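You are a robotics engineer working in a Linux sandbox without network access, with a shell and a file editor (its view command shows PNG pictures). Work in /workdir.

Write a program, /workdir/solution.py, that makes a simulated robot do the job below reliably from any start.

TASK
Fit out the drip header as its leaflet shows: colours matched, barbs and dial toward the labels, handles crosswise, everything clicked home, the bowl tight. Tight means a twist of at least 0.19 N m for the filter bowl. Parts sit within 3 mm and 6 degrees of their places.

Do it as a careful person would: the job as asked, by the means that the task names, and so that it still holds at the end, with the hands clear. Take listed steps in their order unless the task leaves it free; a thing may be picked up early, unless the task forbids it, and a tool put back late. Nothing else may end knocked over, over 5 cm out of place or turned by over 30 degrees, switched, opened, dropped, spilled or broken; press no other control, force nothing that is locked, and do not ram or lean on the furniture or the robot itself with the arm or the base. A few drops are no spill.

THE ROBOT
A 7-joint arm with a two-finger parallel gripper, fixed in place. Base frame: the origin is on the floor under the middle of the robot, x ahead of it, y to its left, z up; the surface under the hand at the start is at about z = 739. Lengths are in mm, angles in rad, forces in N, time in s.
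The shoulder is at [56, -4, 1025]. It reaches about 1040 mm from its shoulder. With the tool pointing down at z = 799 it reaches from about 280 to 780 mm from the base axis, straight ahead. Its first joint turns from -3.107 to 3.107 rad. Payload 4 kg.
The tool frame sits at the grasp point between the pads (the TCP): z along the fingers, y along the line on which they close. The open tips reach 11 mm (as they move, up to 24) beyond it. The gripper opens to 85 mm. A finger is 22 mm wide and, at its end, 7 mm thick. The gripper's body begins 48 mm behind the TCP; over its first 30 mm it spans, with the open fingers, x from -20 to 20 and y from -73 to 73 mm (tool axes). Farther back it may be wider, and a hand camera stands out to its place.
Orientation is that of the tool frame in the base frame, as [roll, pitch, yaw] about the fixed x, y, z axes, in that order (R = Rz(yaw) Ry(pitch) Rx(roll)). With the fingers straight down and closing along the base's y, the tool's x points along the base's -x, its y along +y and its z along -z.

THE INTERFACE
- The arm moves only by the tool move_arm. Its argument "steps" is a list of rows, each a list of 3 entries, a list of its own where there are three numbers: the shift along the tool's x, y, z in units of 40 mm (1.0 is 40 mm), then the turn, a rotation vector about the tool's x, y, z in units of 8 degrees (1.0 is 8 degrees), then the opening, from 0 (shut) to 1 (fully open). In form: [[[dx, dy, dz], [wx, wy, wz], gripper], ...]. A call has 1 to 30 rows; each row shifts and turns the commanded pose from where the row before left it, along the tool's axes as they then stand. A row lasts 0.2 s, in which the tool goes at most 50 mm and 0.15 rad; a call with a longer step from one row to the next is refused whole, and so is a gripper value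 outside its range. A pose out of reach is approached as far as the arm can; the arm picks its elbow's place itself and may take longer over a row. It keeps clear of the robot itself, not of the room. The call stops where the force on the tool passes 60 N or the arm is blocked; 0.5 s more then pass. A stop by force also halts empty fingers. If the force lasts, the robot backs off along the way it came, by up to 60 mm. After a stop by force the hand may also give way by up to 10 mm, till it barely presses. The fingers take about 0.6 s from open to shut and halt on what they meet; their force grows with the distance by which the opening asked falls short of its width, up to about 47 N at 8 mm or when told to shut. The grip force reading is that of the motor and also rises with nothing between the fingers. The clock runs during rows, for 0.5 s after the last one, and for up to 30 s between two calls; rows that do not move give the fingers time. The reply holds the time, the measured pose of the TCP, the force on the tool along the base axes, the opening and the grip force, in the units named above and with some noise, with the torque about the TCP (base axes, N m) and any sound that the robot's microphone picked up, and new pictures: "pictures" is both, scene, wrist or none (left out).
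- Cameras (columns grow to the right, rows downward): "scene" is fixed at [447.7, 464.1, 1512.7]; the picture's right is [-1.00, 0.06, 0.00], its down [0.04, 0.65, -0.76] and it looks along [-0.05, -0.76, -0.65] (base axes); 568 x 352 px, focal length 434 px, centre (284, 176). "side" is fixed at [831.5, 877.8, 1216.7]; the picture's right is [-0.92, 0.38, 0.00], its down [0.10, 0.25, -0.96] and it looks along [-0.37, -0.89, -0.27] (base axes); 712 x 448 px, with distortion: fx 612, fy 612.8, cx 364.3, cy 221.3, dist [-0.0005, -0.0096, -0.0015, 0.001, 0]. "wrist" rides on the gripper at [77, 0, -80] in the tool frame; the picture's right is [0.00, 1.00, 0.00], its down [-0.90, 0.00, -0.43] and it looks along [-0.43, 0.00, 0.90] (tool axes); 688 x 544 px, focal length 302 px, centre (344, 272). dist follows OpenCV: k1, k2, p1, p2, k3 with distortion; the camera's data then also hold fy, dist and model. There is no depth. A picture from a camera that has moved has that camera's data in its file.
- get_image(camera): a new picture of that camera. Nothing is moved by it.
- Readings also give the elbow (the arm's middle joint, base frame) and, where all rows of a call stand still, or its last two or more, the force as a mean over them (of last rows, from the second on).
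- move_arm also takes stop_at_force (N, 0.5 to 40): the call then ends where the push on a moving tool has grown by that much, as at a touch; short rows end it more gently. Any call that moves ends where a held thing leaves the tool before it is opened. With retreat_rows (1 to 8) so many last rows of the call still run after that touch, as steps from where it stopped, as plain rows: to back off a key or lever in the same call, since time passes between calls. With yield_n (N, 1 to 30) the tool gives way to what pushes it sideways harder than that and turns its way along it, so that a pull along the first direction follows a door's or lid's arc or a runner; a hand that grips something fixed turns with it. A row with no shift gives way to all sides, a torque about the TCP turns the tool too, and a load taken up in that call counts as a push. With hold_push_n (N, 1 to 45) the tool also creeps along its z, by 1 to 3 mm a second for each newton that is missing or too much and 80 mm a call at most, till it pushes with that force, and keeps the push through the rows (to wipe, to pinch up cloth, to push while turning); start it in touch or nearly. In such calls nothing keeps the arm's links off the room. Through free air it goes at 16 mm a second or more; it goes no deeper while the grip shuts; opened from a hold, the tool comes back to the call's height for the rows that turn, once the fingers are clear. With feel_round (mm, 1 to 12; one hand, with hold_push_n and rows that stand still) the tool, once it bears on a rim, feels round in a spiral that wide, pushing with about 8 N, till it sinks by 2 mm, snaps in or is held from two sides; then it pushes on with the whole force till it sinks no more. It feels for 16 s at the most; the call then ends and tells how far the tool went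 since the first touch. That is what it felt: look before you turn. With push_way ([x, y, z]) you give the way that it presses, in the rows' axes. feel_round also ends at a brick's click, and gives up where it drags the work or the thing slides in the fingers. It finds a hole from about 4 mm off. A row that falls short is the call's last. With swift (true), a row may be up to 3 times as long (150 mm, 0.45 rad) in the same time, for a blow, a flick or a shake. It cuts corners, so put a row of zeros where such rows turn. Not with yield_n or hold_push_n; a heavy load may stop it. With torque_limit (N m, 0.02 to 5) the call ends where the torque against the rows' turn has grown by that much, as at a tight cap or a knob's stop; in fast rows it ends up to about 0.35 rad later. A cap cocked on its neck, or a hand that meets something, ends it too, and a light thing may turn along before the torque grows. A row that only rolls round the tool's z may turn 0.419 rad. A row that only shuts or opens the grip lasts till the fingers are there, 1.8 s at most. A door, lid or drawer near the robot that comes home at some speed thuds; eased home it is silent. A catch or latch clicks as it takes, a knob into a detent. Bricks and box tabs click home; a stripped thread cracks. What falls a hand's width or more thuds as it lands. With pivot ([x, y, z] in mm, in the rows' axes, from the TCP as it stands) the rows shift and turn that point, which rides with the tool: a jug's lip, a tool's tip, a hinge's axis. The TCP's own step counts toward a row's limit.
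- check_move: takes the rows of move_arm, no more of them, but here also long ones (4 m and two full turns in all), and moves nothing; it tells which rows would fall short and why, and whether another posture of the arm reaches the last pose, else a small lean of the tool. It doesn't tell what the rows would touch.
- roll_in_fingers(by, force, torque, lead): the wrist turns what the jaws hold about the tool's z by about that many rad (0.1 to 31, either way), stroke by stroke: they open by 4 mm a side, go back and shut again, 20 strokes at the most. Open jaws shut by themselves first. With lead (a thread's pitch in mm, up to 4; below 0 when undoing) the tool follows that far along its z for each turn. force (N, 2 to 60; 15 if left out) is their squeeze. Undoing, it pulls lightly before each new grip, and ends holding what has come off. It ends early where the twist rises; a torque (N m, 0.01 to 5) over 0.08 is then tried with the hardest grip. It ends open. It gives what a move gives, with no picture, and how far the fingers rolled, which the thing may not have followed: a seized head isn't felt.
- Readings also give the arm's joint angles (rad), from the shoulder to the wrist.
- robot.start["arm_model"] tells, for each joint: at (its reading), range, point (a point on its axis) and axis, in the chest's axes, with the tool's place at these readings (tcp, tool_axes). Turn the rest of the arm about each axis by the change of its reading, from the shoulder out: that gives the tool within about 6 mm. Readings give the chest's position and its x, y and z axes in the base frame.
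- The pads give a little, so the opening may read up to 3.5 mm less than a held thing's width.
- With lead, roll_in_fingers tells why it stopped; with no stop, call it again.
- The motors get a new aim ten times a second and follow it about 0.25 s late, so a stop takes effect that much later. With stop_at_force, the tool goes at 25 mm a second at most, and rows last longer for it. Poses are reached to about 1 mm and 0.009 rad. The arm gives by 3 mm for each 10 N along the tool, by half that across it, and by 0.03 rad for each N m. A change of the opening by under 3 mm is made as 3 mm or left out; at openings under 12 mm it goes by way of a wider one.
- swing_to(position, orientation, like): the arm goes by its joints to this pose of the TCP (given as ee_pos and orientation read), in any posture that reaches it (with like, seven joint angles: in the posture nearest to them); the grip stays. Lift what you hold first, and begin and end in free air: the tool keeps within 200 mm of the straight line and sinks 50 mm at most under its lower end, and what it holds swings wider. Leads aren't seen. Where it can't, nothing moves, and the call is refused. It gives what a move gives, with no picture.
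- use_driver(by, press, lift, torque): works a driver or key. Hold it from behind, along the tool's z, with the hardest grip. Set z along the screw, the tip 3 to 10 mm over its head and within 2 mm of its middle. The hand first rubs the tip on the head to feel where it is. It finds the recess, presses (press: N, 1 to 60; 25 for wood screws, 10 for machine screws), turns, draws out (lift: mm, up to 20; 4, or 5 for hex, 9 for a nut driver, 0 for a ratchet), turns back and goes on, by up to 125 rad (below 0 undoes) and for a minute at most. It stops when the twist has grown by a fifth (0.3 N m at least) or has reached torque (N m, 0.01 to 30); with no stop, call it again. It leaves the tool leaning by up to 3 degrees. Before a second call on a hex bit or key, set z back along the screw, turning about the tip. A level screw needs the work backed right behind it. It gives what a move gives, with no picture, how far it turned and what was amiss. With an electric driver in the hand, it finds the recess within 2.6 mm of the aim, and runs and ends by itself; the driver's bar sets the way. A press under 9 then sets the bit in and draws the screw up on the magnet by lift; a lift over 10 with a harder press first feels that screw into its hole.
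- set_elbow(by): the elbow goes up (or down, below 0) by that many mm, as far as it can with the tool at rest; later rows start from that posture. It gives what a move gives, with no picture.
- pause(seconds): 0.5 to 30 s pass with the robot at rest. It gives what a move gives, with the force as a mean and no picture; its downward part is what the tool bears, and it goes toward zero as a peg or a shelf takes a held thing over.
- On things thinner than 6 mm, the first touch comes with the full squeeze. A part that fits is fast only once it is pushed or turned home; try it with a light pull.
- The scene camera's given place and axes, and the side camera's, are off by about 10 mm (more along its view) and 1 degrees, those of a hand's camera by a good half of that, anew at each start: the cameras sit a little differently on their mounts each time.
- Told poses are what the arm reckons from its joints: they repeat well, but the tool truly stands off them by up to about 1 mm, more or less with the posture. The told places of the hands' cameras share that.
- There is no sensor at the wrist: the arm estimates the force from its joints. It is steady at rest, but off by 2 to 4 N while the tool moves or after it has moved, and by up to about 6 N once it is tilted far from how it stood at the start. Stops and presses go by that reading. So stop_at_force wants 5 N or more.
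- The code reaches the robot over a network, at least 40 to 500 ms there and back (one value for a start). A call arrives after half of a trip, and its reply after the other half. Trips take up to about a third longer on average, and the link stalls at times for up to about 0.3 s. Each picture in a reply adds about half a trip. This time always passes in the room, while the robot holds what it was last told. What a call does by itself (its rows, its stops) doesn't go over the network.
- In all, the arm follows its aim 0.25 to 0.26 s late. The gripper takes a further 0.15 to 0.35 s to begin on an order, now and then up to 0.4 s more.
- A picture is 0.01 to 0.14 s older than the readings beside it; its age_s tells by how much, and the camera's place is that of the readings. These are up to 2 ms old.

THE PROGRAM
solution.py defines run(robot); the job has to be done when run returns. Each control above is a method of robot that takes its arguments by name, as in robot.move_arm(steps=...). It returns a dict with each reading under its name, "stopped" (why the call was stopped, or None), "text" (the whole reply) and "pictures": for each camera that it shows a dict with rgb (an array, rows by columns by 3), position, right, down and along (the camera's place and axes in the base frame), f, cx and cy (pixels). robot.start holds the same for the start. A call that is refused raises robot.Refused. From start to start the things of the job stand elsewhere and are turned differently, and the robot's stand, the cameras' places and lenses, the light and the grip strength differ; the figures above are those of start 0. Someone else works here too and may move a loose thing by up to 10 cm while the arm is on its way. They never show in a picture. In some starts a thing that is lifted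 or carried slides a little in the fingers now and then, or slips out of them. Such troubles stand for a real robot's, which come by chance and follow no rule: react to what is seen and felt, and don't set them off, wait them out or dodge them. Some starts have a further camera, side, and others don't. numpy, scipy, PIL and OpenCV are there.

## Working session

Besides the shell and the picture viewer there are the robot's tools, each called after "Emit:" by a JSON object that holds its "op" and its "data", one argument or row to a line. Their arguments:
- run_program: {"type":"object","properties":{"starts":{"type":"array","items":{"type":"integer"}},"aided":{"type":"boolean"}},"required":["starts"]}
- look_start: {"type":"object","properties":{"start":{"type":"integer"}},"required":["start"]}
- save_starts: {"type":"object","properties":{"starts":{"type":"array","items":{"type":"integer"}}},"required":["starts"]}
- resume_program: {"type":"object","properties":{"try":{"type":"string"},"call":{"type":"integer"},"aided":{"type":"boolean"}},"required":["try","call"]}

Start 0 reads:
time: 0.0
ee_pos: [357.2, -321.5, 1035.8]
orientation: [3.14, 0.0, 3.141]
wrist_force: [0.0, 0.0, 0.0]
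ft_torque: [0.0, 0.0, 0.0]
finger_gap: 85.0
grasp_force: 0.0
joint angles: [-0.822, 0.323, 0.009, 1.501, -0.003, 1.318, -2.311]
elbow: [146.9, -101.0, 1424.0]
chest position: [0.0, 0.1, 1024.7]
chest axes: [[1.0, 0.0004, 0.0], [-0.0004, 1.0, 0.0], [0.0, 0.0, 1.0]]
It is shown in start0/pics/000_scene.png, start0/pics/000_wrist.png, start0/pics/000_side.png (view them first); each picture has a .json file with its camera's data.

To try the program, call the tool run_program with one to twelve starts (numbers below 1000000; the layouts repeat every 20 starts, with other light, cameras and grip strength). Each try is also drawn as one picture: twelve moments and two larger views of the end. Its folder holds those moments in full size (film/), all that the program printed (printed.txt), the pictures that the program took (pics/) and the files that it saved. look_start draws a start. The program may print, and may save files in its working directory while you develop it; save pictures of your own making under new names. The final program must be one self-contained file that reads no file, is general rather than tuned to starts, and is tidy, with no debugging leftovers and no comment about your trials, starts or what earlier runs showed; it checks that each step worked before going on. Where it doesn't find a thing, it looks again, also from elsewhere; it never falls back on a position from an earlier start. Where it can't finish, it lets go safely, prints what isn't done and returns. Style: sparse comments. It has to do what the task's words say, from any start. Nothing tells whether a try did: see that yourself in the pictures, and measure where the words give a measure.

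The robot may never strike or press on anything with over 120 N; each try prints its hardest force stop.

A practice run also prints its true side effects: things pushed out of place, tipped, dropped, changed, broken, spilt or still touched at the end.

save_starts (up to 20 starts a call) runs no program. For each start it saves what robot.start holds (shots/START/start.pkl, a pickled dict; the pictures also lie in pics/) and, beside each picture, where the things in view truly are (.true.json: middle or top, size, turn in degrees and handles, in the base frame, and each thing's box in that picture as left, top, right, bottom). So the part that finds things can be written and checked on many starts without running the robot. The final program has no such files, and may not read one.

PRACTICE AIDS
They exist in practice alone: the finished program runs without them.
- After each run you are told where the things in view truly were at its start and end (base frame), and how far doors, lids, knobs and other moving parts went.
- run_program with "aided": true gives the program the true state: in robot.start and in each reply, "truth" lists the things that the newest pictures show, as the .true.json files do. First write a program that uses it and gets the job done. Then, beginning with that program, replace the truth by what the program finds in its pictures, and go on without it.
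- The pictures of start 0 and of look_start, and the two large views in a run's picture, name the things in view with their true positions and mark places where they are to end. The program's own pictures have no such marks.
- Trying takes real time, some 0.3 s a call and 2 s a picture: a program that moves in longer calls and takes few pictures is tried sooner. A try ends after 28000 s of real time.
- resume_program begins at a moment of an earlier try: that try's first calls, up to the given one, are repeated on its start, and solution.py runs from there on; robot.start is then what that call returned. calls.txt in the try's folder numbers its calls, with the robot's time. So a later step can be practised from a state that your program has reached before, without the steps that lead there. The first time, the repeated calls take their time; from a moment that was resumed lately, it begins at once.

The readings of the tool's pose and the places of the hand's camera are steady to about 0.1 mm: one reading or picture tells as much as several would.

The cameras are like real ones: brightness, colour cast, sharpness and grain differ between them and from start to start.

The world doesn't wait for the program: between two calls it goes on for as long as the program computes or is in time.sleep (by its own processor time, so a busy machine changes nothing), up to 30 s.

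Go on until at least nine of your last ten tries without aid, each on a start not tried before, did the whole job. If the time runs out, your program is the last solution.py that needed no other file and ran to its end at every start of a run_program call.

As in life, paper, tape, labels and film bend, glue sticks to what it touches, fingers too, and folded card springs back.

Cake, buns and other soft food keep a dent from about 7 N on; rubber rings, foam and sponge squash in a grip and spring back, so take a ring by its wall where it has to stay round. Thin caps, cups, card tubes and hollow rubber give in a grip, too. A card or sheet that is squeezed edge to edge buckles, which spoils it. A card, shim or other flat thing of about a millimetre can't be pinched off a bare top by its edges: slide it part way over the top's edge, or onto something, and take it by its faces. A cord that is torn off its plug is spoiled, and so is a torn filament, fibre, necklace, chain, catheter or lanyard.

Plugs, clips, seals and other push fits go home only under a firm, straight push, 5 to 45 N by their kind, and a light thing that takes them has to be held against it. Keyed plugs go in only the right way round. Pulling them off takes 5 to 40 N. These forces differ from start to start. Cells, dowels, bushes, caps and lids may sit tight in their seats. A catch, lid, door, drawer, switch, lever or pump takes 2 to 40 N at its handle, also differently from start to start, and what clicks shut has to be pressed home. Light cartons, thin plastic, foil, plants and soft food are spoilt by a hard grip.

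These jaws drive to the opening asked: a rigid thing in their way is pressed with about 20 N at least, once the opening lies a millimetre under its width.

```bash
cd /workdir && ls -laR . | head -50 && cat start0/pics/*.json && nproc && free -g && python3 -c "import numpy, scipy, cv2, PIL; print(numpy.__version__, scipy.__version__, cv2.__version__, PIL.__version__)"; python3 --version
```

```text
.:
total 16
drwxr-xr-x  4 agent agent 4096 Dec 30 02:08 .
drwxr-xr-x 22 root  root  4096 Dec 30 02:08 ..
drwxr-xr-x  2 agent agent 4096 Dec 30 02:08 pics
drwxr-xr-x  3 agent agent 4096 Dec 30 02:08 start0

./pics:
total 8
drwxr-xr-x 2 agent agent 4096 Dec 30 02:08 .
drwxr-xr-x 4 agent agent 4096 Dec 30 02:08 ..

./start0:
total 12
drwxr-xr-x 3 agent agent 4096 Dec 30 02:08 .
drwxr-xr-x 4 agent agent 4096 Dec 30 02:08 ..
drwxr-xr-x 2 agent agent 4096 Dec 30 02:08 pics

./start0/pics:
total 1304
drwxr-xr-x 2 agent agent   4096 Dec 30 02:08 .
drwxr-xr-x 3 agent agent   4096 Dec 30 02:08 ..
-rw-r--r-- 1 agent agent    194 Jan  1  1970 000_scene.json
-rw-r--r-- 1 agent agent 311881 Jan  1  1970 000_scene.png
-rw-r--r-- 1 agent agent    274 Jan  1  1970 000_side.json
-rw-r--r-- 1 agent agent 446361 Jan  1  1970 000_side.png
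-rw-r--r-- 1 agent agent    195 Jan  1  1970 000_wrist.json
-rw-r--r-- 1 agent agent 551860 Jan  1  1970 000_wrist.png
{"position": [447.7, 464.1, 1512.7], "right": [-0.9979, 0.0648, 0.0], "down": [0.0422, 0.65, -0.7588], "along": [-0.0491, -0.7572, -0.6514], "f": 433.5, "cx": 284.0, "cy": 176.0, "age_s": 0.024}{"position": [831.5, 877.8, 1216.7], "right": [-0.9234, 0.3839, 0.0], "down": [0.102, 0.2453, -0.9641], "along": [-0.3701, -0.8902, -0.2657], "f": 612.0, "cx": 364.3, "cy": 221.3, "fy": 612.8, "dist": [-0.0005, -0.0096, -0.0015, 0.001, 0], "model": "radial", "age_s": 0.035}{"position": [280.3, -321.8, 1115.5], "right": [-0.0001, 1.0, 0.0032], "down": [0.9021, -0.0013, 0.4314], "along": [0.4314, 0.0029, -0.9021], "f": 301.6, "cx": 344.0, "cy": 272.0, "age_s": 0.034}2
               total        used        free      shared  buff/cache   available
Mem:               3           0           3           0           0           3
Swap:              0           0           0
2.3.5 1.16.1 4.12.0 12.3.0
Python 3.13.15
```

View /workdir/start0/pics/000_scene.png

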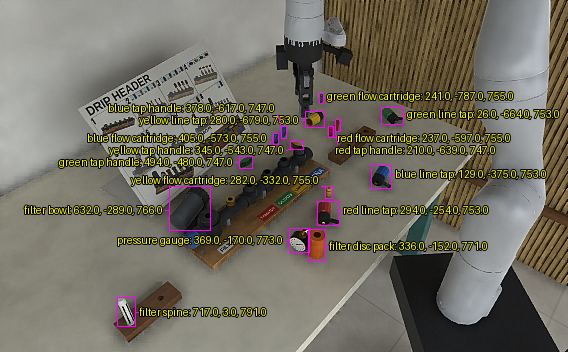

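View /workdir/start0/pics/000_wrist.png

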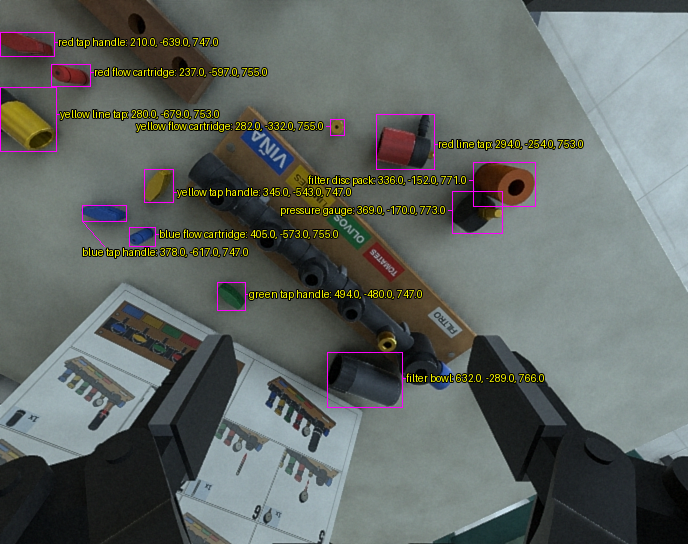

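View /workdir/start0/pics/000_side.png

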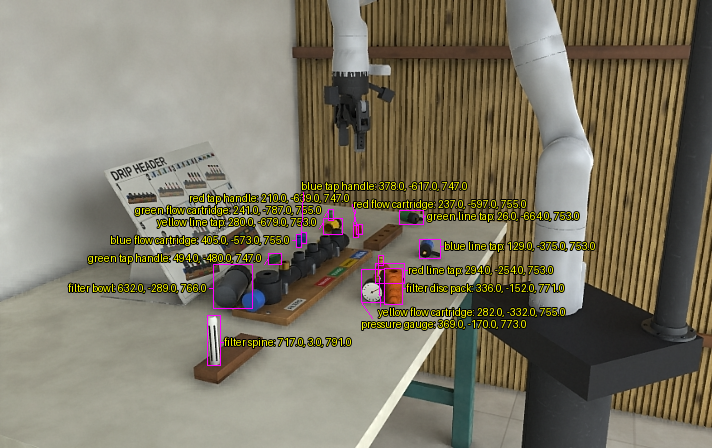

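Emit:
{"op": "save_starts", "data": {
  "starts": [0,1,2,3,4,5,6,7,8,9,10,11,12,13,14,15,16,17,18,19]
}}

```text
shots/0: start.pkl, pics/000_scene.true.json, pics/000_wrist.true.json, pics/000_side.true.json
shots/1: start.pkl, pics/000_scene.true.json, pics/000_wrist.true.json, pics/000_side.true.json
shots/2: start.pkl, pics/000_scene.true.json, pics/000_wrist.true.json, pics/000_side.true.json
shots/3: start.pkl, pics/000_scene.true.json, pics/000_wrist.true.json, pics/000_side.true.json
shots/4: start.pkl, pics/000_scene.true.json, pics/000_wrist.true.json, pics/000_side.true.json
shots/5: start.pkl, pics/000_scene.true.json, pics/000_wrist.true.json, pics/000_side.true.json
shots/6: start.pkl, pics/000_scene.true.json, pics/000_wrist.true.json, pics/000_side.true.json
shots/7: start.pkl, pics/000_scene.true.json, pics/000_wrist.true.json, pics/000_side.true.json
shots/8: start.pkl, pics/000_scene.true.json, pics/000_wrist.true.json, pics/000_side.true.json
shots/9: start.pkl, pics/000_scene.true.json, pics/000_wrist.true.json, pics/000_side.true.json
shots/10: start.pkl, pics/000_scene.true.json, pics/000_wrist.true.json, pics/000_side.true.json
shots/11: start.pkl, pics/000_scene.true.json, pics/000_wrist.true.json, pics/000_side.true.json
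shots/12: start.pkl, pics/000_scene.true.json, pics/000_wrist.true.json, pics/000_side.true.json
shots/13: start.pkl, pics/000_scene.true.json, pics/000_wrist.true.json, pics/000_side.true.json
shots/14: start.pkl, pics/000_scene.true.json, pics/000_wrist.true.json, pics/000_side.true.json
shots/15: start.pkl, pics/000_scene.true.json, pics/000_wrist.true.json, pics/000_side.true.json
shots/16: start.pkl, pics/000_scene.true.json, pics/000_wrist.true.json, pics/000_side.true.json
shots/17: start.pkl, pics/000_scene.true.json, pics/000_wrist.true.json, pics/000_side.true.json
shots/18: start.pkl, pics/000_scene.true.json, pics/000_wrist.true.json, pics/000_side.true.json
shots/19: start.pkl, pics/000_scene.true.json, pics/000_wrist.true.json, pics/000_side.true.json
```

```bash
cd /workdir && ls -R shots | head -40; cat shots/0/pics/*.true.json | head -c 12000
```

```text
shots:
0
1
10
11
12
13
14
15
16
17
18
19
2
3
4
5
6
7
8
9

shots/0:
pics
start.pkl

shots/0/pics:
000_scene.json
000_scene.png
000_scene.true.json
000_side.json
000_side.png
000_side.true.json
000_wrist.json
000_wrist.png
000_wrist.true.json

shots/1:
pics
start.pkl
{"time_s": 0.0, "things": [{"name": "filter disc pack", "centre": [336.0, -152.0, 771.0], "size": [36.0, 36.0, 64.0], "yaw": -140.0, "tilt": 0, "foot_top_z": [739.0, 803.0], "box": [308, 229, 325, 260]}, {"name": "red flow cartridge", "centre": [237.0, -597.0, 755.0], "size": [14.0, 14.0, 32.0], "yaw": 155.0, "tilt": 0, "foot_top_z": [739.0, 771.0], "box": [328, 126, 333, 137]}, {"name": "green flow cartridge", "centre": [241.0, -787.0, 755.0], "size": [14.0, 14.0, 32.0], "yaw": 57.0, "tilt": 0, "foot_top_z": [739.0, 771.0], "box": [319, 93, 323, 103]}, {"name": "yellow flow cartridge", "centre": [282.0, -332.0, 755.0], "size": [14.0, 14.0,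 32.0], "yaw": -163.0, "tilt": 0, "foot_top_z": [739.0, 771.0], "box": [325, 186, 332, 198]}, {"name": "blue flow cartridge", "centre": [405.0, -573.0, 755.0], "size": [14.0, 14.0, 32.0], "yaw": -20.0, "tilt": 0, "foot_top_z": [739.0, 771.0], "box": [273, 133, 278, 144]}, {"name": "filter spine", "centre": [717.0, 3.0, 791.0], "size": [15.0, 15.0, 92.0], "yaw": -135.0, "tilt": 0, "foot_top_z": [745.0, 837.0], "box": [117, 297, 135, 326]}, {"name": "filter bowl", "centre": [632.0, -289.0, 766.0], "size": [56.0, 56.0, 107.0], "yaw": 62.0, "tilt": 92, "foot_top_z": [736.0, 796.0], "box": [169, 186, 210, 230]}, {"name": "pressure gauge", "centre": [369.0, -170.0, 773.0], "size": [45.0, 22.0, 70.0], "yaw": -34.0, "tilt": 165, "foot_top_z": [733.0, 812.0], "box": [289, 228, 309, 252]}, {"name": "red line tap", "centre": [294.0, -254.0, 753.0], "size": [34.0, 55.0, 61.0], "yaw": 168.0, "tilt": 90, "foot_top_z": [729.0, 776.0], "box": [317, 201, 339, 225]}, {"name": "red tap handle", "centre": [210.0, -639.0, 747.0], "size": [40.0, 16.0, 17.0], "yaw": -101.0, "tilt": 0, "foot_top_z": [739.0, 756.0], "box": [335, 119, 340, 131]}, {"name": "green line tap", "centre": [26.0, -664.0, 753.0], "size": [34.0, 55.0, 61.0], "yaw": -163.0, "tilt": 90, "foot_top_z": [729.0, 776.0], "box": [381, 107, 403, 124]}, {"name": "green tap handle", "centre": [494.0, -480.0, 747.0], "size": [40.0, 16.0, 17.0], "yaw": 39.0, "tilt": 0, "foot_top_z": [739.0, 756.0], "box": [239, 156, 252, 168]}, {"name": "yellow line tap", "centre": [280.0, -679.0, 753.0], "size": [34.0, 55.0, 61.0], "yaw": -49.0, "tilt": 90, "foot_top_z": [729.0, 776.0], "box": [305, 111, 324, 127]}, {"name": "yellow tap handle", "centre": [345.0, -543.0, 747.0], "size": [40.0, 16.0, 17.0], "yaw": 140.0, "tilt": 0, "foot_top_z": [739.0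, 756.0], "box": [290, 141, 303, 149]}, {"name": "blue line tap", "centre": [129.0, -375.0, 753.0], "size": [34.0, 55.0, 61.0], "yaw": 146.0, "tilt": 90, "foot_top_z": [729.0, 776.0], "box": [371, 165, 391, 188]}, {"name": "blue tap handle", "centre": [378.0, -617.0, 747.0], "size": [40.0, 16.0, 17.0], "yaw": -102.0, "tilt": 0, "foot_top_z": [739.0, 756.0], "box": [281, 126, 286, 138]}]}{"time_s": 0.0, "things": [{"name": "filter disc pack", "centre": [336.0, -152.0, 771.0], "size": [36.0, 36.0, 64.0], "yaw": -140.0, "tilt": 0, "foot_top_z": [739.0, 803.0], "box": [384, 268, 402, 304]}, {"name": "red flow cartridge", "centre": [237.0, -597.0, 755.0], "size": [14.0, 14.0, 32.0], "yaw": 155.0, "tilt": 0, "foot_top_z": [739.0, 771.0], "box": [353, 225, 358, 237]}, {"name": "green flow cartridge", "centre": [241.0, -787.0, 755.0], "size": [14.0, 14.0, 32.0], "yaw": 57.0, "tilt": 0, "foot_top_z": [739.0, 771.0], "box": [328, 209, 333, 220]}, {"name": "yellow flow cartridge", "centre": [282.0, -332.0, 755.0], "size": [14.0, 14.0, 32.0], "yaw": -163.0, "tilt": 0, "foot_top_z": [739.0, 771.0], "box": [378, 255, 383, 265]}, {"name": "blue flow cartridge", "centre": [405.0, -573.0, 755.0], "size": [14.0, 14.0, 32.0], "yaw": -20.0, "tilt": 0, "foot_top_z": [739.0, 771.0], "box": [296, 234, 301, 247]}, {"name": "filter spine", "centre": [717.0, 3.0, 791.0], "size": [15.0, 15.0, 92.0], "yaw": -135.0, "tilt": 0, "foot_top_z": [745.0, 837.0], "box": [207, 315, 220, 365]}, {"name": "filter bowl", "centre": [632.0, -289.0, 766.0], "size": [56.0, 56.0, 107.0], "yaw": 62.0, "tilt": 92, "foot_top_z": [736.0, 796.0], "box": [213, 264, 252, 308]}, {"name": "pressure gauge", "centre": [369.0, -170.0, 773.0], "size": [45.0, 22.0, 70.0], "yaw": -34.0, "tilt": 165, "foot_top_z": [733.0, 812.0], "box":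 [361, 269, 384, 302]}, {"name": "red line tap", "centre": [294.0, -254.0, 753.0], "size": [34.0, 55.0, 61.0], "yaw": 168.0, "tilt": 90, "foot_top_z": [729.0, 776.0], "box": [375, 263, 404, 283]}, {"name": "red tap handle", "centre": [210.0, -639.0, 747.0], "size": [40.0, 16.0, 17.0], "yaw": -101.0, "tilt": 0, "foot_top_z": [739.0, 756.0], "box": [356, 224, 362, 234]}, {"name": "green line tap", "centre": [26.0, -664.0, 753.0], "size": [34.0, 55.0, 61.0], "yaw": -163.0, "tilt": 90, "foot_top_z": [729.0, 776.0], "box": [399, 210, 423, 224]}, {"name": "green tap handle", "centre": [494.0, -480.0, 747.0], "size": [40.0, 16.0, 17.0], "yaw": 39.0, "tilt": 0, "foot_top_z": [739.0, 756.0], "box": [268, 253, 281, 264]}, {"name": "yellow line tap", "centre": [280.0, -679.0, 753.0], "size": [34.0, 55.0, 61.0], "yaw": -49.0, "tilt": 90, "foot_top_z": [729.0, 776.0], "box": [323, 218, 342, 234]}, {"name": "yellow tap handle", "centre": [345.0, -543.0, 747.0], "size": [40.0, 16.0, 17.0], "yaw": 140.0, "tilt": 0, "foot_top_z": [739.0, 756.0]}, {"name": "blue line tap", "centre": [129.0, -375.0, 753.0], "size": [34.0, 55.0, 61.0], "yaw": 146.0, "tilt": 90, "foot_top_z": [729.0, 776.0], "box": [419, 239, 440, 258]}, {"name": "blue tap handle", "centre": [378.0, -617.0, 747.0], "size": [40.0, 16.0, 17.0], "yaw": -102.0, "tilt": 0, "foot_top_z": [739.0, 756.0], "box": [301, 232, 306, 243]}]}{"time_s": 0.0, "things": [{"name": "filter disc pack", "centre": [336.0, -152.0, 771.0], "size": [36.0, 36.0, 64.0], "yaw": -140.0, "tilt": 0, "foot_top_z": [739.0, 803.0], "box": [473, 162, 535, 206]}, {"name": "red flow cartridge", "centre": [237.0, -597.0, 755.0], "size": [14.0, 14.0, 32.0], "yaw": 155.0, "tilt": 0, "foot_top_z": [739.0, 771.0], "box": [51, 64, 90, 86]}, {"name": "green flow cartridge",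 "centre": [241.0, -787.0, 755.0], "size": [14.0, 14.0, 32.0], "yaw": 57.0, "tilt": 0, "foot_top_z": [739.0, 771.0]}, {"name": "yellow flow cartridge", "centre": [282.0, -332.0, 755.0], "size": [14.0, 14.0, 32.0], "yaw": -163.0, "tilt": 0, "foot_top_z": [739.0, 771.0], "box": [330, 119, 344, 135]}, {"name": "blue flow cartridge", "centre": [405.0, -573.0, 755.0], "size": [14.0, 14.0, 32.0], "yaw": -20.0, "tilt": 0, "foot_top_z": [739.0, 771.0], "box": [129, 227, 155, 246]}, {"name": "filter spine", "centre": [717.0, 3.0, 791.0], "size": [15.0, 15.0, 92.0], "yaw": -135.0, "tilt": 0, "foot_top_z": [745.0, 837.0]}, {"name": "filter bowl", "centre": [632.0, -289.0, 766.0], "size": [56.0, 56.0, 107.0], "yaw": 62.0, "tilt": 92, "foot_top_z": [736.0, 796.0], "box": [327, 352, 402, 407]}, {"name": "pressure gauge", "centre": [369.0, -170.0, 773.0], "size": [45.0, 22.0, 70.0], "yaw": -34.0, "tilt": 165, "foot_top_z": [733.0, 812.0], "box": [452, 191, 502, 233]}, {"name": "red line tap", "centre": [294.0, -254.0, 753.0], "size": [34.0, 55.0, 61.0], "yaw": 168.0, "tilt": 90, "foot_top_z": [729.0, 776.0], "box": [376, 114, 434, 169]}, {"name": "red tap handle", "centre": [210.0, -639.0, 747.0], "size": [40.0, 16.0, 17.0], "yaw": -101.0, "tilt": 0, "foot_top_z": [739.0, 756.0], "box": [0, 32, 54, 56]}, {"name": "green line tap", "centre": [26.0, -664.0, 753.0], "size": [34.0, 55.0, 61.0], "yaw": -163.0, "tilt": 90, "foot_top_z": [729.0, 776.0]}, {"name": "green tap handle", "centre": [494.0, -480.0, 747.0], "size": [40.0, 16.0, 17.0], "yaw": 39.0, "tilt": 0, "foot_top_z": [739.0, 756.0], "box": [217, 282, 245, 310]}, {"name": "yellow line tap", "centre": [280.0, -679.0, 753.0], "size": [34.0, 55.0, 61.0], "yaw": -49.0, "tilt": 90, "foot_top_z": [729.0, 776.0], "box": [0, 87, 56, 151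]}, {"name": "yellow tap handle", "centre": [345.0, -543.0, 747.0], "size": [40.0, 16.0, 17.0], "yaw": 140.0, "tilt": 0, "foot_top_z": [739.0, 756.0], "box": [144, 169, 173, 202]}, {"name": "blue line tap", "centre": [129.0, -375.0, 753.0], "size": [34.0, 55.0, 61.0], "yaw": 146.0, "tilt": 90, "foot_top_z": [729.0, 776.0]}, {"name": "blue tap handle", "centre": [378.0, -617.0, 747.0], "size": [40.0, 16.0, 17.0], "yaw": -102.0, "tilt": 0, "foot_top_z": [739.0, 756.0], "box": [82, 205, 126, 221]}]}
```

```bash
cd /workdir && cat > /tmp/a.py <<'E'
import pickle, json, numpy as np
d=pickle.load(open('shots/0/start.pkl','rb'))
for k,v in d.items():
    if k=='pictures':
        for c,p in v.items(): print(c,{a:(b if a!='rgb' else b.shape) for a,b in p.items()})
    else: print(k,repr(v))
for s in range(20):
    d=pickle.load(open(f'shots/{s}/start.pkl','rb'))
    print(s,d['ee_pos'],d['orientation'],list(d['pictures']), [ (p['rgb'].shape,p['f'],p.get('dist')) for p in d['pictures'].values()])
E
python3 /tmp/a.py
cat > /tmp/b.py <<'E'
import cv2,numpy as np
for cam,sc in (('wrist',2),('scene',3),('side',2)):
    im=cv2.imread(f'shots/0/pics/000_{cam}.png'); cv2.imwrite(f'/tmp/{cam}.png',cv2.resize(im,None,fx=sc,fy=sc,interpolation=cv2.INTER_CUBIC))
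E
python3 /tmp/b.py
```

```text
stopped None
text 'time: 0.0\nee_pos: [357.2, -321.5, 1035.8]\norientation: [3.14, 0.0, 3.141]\nwrist_force: [0.0, 0.0, 0.0]\nft_torque: [0.0, 0.0, 0.0]\nfinger_gap: 85.0\ngrasp_force: 0.0\njoint angles: [-0.822, 0.323, 0.009, 1.501, -0.003, 1.318, -2.311]\nelbow: [146.9, -101.0, 1424.0]\nchest position: [0.0, 0.1, 1024.7]\nchest axes: [[1.0, 0.0004, 0.0], [-0.0004, 1.0, 0.0], [0.0, 0.0, 1.0]]'
time 0.0
ee_pos [357.2, -321.5, 1035.8]
orientation [3.14, 0.0, 3.141]
wrist_force [0.0, 0.0, 0.0]
ft_torque [0.0, 0.0, 0.0]
finger_gap 85.0
grasp_force 0.0
joint angles [-0.822, 0.323, 0.009, 1.501, -0.003, 1.318, -2.311]
elbow [146.9, -101.0, 1424.0]
chest position [0.0, 0.1, 1024.7]
chest axes [[1.0, 0.0004, 0.0], [-0.0004, 1.0, 0.0], [0.0, 0.0, 1.0]]
scene {'position': array([ 447.7,  464.1, 1512.7]), 'right': array([-0.9979,  0.0648,  0.    ]), 'down': array([ 0.0422,  0.65  , -0.7588]), 'along': array([-0.0491, -0.7572, -0.6514]), 'f': 433.5, 'cx': 284.0, 'cy': 176.0, 'age_s': 0.024, 'rgb': (352, 568, 3)}
wrist {'position': array([ 280.3, -321.8, 1115.5]), 'right': array([-1.0e-04,  1.0e+00,  3.2e-03]), 'down': array([ 0.9021, -0.0013,  0.4314]), 'along': array([ 0.4314,  0.0029, -0.9021]), 'f': 301.6, 'cx': 344.0, 'cy': 272.0, 'age_s': 0.034, 'rgb': (544, 688, 3)}
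side {'position': array([ 831.5,  877.8, 1216.7]), 'right': array([-0.9234,  0.3839,  0.    ]), 'down': array([ 0.102 ,  0.2453, -0.9641]), 'along': array([-0.3701, -0.8902, -0.2657]), 'f': 612.0, 'cx': 364.3, 'cy': 221.3, 'fy': 612.8, 'dist': array([-0.0005, -0.0096, -0.0015,  0.001 ,  0.    ]), 'model': 'radial', 'age_s': 0.035, 'rgb': (448, 712, 3)}
arm_model {'at': [-0.82275, 0.32254, 0.00873, 1.50081, -0.00419, 1.3186, -2.31012], 'range': [[-3.05433, 3.05433], [-2.19911, 2.19911], [-3.05433, 3.05433], [0.03491, 2.53073], [-3.05433, 3.05433], [-2.04204, 2.04204], [-3.05433, 3.05433]], 'point': [[60.0, 0.0, -128.4], [56.1, -3.7, 0.0], [96.7, -56.9, 199.5], [146.8, -101.4, 399.1], [287.4, -246.3, 347.0], [356.6, -322.0, 320.5], [356.9, -321.7, 153.1]], 'axis': [[0.0, 0.0, 1.0], [0.7331, 0.6802, 0.0], [-0.2156, 0.2323, -0.9485], [0.7387, 0.674, -0.0028], [-0.6521, 0.7158, 0.2498], [0.7394, 0.6732, 0.0013], [-0.0008, -0.001, 1.0]], 'slides': [False, False, False, False, False, False, False], 'tcp': [357.0, -321.6, 11.0], 'tool_axes': [[-1.0, 0.0008, -0.0008], [0.0008, 1.0, 0.0011], [0.0008, 0.001, -1.0]]}
0 [357.2, -321.5, 1035.8] [3.14, 0.0, 3.141] ['scene', 'wrist', 'side'] [((352, 568, 3), 433.5, None), ((544, 688, 3), 301.6, None), ((448, 712, 3), 612.0, array([-0.0005, -0.0096, -0.0015,  0.001 ,  0.    ]))]
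1 [456.9, 51.6, 1047.5] [-3.141, 0.0, 3.142] ['scene', 'wrist', 'side'] [((352, 568, 3), 399.0, None), ((544, 688, 3), 301.6, None), ((448, 712, 3), 478.9, array([-0.0005, -0.0096, -0.0015,  0.001 ,  0.    ]))]
2 [372.9, -270.1, 1023.7] [3.142, 0.002, -3.141] ['scene', 'wrist', 'side'] [((352, 568, 3), 413.5, None), ((544, 688, 3), 301.6, None), ((448, 712, 3), 606.9, array([-0.0005, -0.0096, -0.0015,  0.001 ,  0.    ]))]
3 [528.0, -127.8, 1013.3] [-3.141, -0.002, -3.14] ['scene', 'wrist', 'side'] [((352, 568, 3), 377.6, None), ((544, 688, 3), 301.6, None), ((448, 712, 3), 612.0, array([-0.0005, -0.0096, -0.0015,  0.001 ,  0.    ]))]
4 [509.5, -101.5, 1022.5] [-3.142, 0.002, -3.142] ['scene', 'wrist', 'side'] [((352, 568, 3), 483.6, None), ((544, 688, 3), 301.6, None), ((448, 712, 3), 612.0, array([-0.0005, -0.0096, -0.0015,  0.001 ,  0.    ]))]
5 [216.0, -357.9, 1074.6] [-3.141, 0.0, -3.142] ['scene', 'wrist', 'side'] [((352, 568, 3), 422.3, None), ((544, 688, 3), 301.6, None), ((448, 712, 3), 612.0, array([-0.0005, -0.0096, -0.0015,  0.001 ,  0.    ]))]
6 [417.0, 162.8, 1056.7] [-3.14, 0.0, -3.14] ['scene', 'wrist', 'side'] [((352, 568, 3), 340.2, None), ((544, 688, 3), 301.6, None), ((448, 712, 3), 612.0, array([-0.0005, -0.0096, -0.0015,  0.001 ,  0.    ]))]
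7 [72.4, -369.2, 1097.3] [3.141, 0.0, -3.14] ['scene', 'wrist', 'side'] [((352, 568, 3), 483.6, None), ((544, 688, 3), 301.6, None), ((448, 712, 3), 603.0, array([-0.0005, -0.0096, -0.0015,  0.001 ,  0.    ]))]
8 [477.5, 38.2, 1098.5] [-3.141, 0.002, -3.14] ['scene', 'wrist', 'side'] [((352, 568, 3), 483.6, None), ((544, 688, 3), 301.6, None), ((448, 712, 3), 612.0, array([-0.0005, -0.0096, -0.0015,  0.001 ,  0.    ]))]
9 [333.6, -316.6, 1089.5] [-3.141, 0.0, -3.14] ['scene', 'wrist', 'side'] [((352, 568, 3), 412.5, None), ((544, 688, 3), 301.6, None), ((448, 712, 3), 612.0, array([-0.0005, -0.0096, -0.0015,  0.001 ,  0.    ]))]
10 [459.7, -10.6, 1024.8] [3.141, 0.0, -3.141] ['scene', 'wrist', 'side'] [((352, 568, 3), 483.6, None), ((544, 688, 3), 301.6, None), ((448, 712, 3), 519.5, array([-0.0005, -0.0096, -0.0015,  0.001 ,  0.    ]))]
11 [327.3, -323.4, 1102.6] [-3.141, 0.0, 3.141] ['scene', 'wrist', 'side'] [((352, 568, 3), 424.6, None), ((544, 688, 3), 301.6, None), ((448, 712, 3), 607.0, array([-0.0005, -0.0096, -0.0015,  0.001 ,  0.    ]))]
12 [455.6, -65.2, 1080.8] [3.14, 0.002, 3.14] ['scene', 'wrist', 'side'] [((352, 568, 3), 387.3, None), ((544, 688, 3), 301.6, None), ((448, 712, 3), 612.0, array([-0.0005, -0.0096, -0.0015,  0.001 ,  0.    ]))]
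13 [487.3, -136.7, 1047.2] [3.142, 0.0, 3.141] ['scene', 'wrist', 'side'] [((352, 568, 3), 394.2, None), ((544, 688, 3), 301.6, None), ((448, 712, 3), 504.1, array([-0.0005, -0.0096, -0.0015,  0.001 ,  0.    ]))]
14 [459.6, -18.6, 1054.6] [3.142, 0.002, 3.142] ['scene', 'wrist', 'side'] [((352, 568, 3), 342.6, None), ((544, 688, 3), 301.6, None), ((448, 712, 3), 564.6, array([-0.0005, -0.0096, -0.0015,  0.001 ,  0.    ]))]
15 [452.4, 301.6, 1047.2] [3.14, 0.002, 3.14] ['scene', 'wrist', 'side'] [((352, 568, 3), 483.6, None), ((544, 688, 3), 301.6, None), ((448, 712, 3), 612.0, array([-0.0005, -0.0096, -0.0015,  0.001 ,  0.    ]))]
16 [485.7, -243.8, 1059.2] [3.142, 0.0, -3.141] ['scene', 'wrist', 'side'] [((352, 568, 3), 460.0, None), ((544, 688, 3), 301.6, None), ((448, 712, 3), 562.4, array([-0.0005, -0.0096, -0.0015,  0.001 ,  0.    ]))]
17 [443.1, -123.1, 1083.4] [3.14, 0.001, -3.142] ['scene', 'wrist', 'side'] [((352, 568, 3), 347.0, None), ((544, 688, 3), 301.6, None), ((448, 712, 3), 612.0, array([-0.0005, -0.0096, -0.0015,  0.001 ,  0.    ]))]
18 [507.9, 76.4, 1047.2] [-3.142, 0.0, -3.141] ['scene', 'wrist', 'side'] [((352, 568, 3), 483.6, None), ((544, 688, 3), 301.6, None), ((448, 712, 3), 527.7, array([-0.0005, -0.0096, -0.0015,  0.001 ,  0.    ]))]
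19 [410.7, 101.1, 1114.5] [-3.142, 0.0, -3.14] ['scene', 'wrist', 'side'] [((352, 568, 3), 385.0, None), ((544, 688, 3), 301.6, None), ((448, 712, 3), 549.5, array([-0.0005, -0.0096, -0.0015,  0.001 ,  0.    ]))]
```

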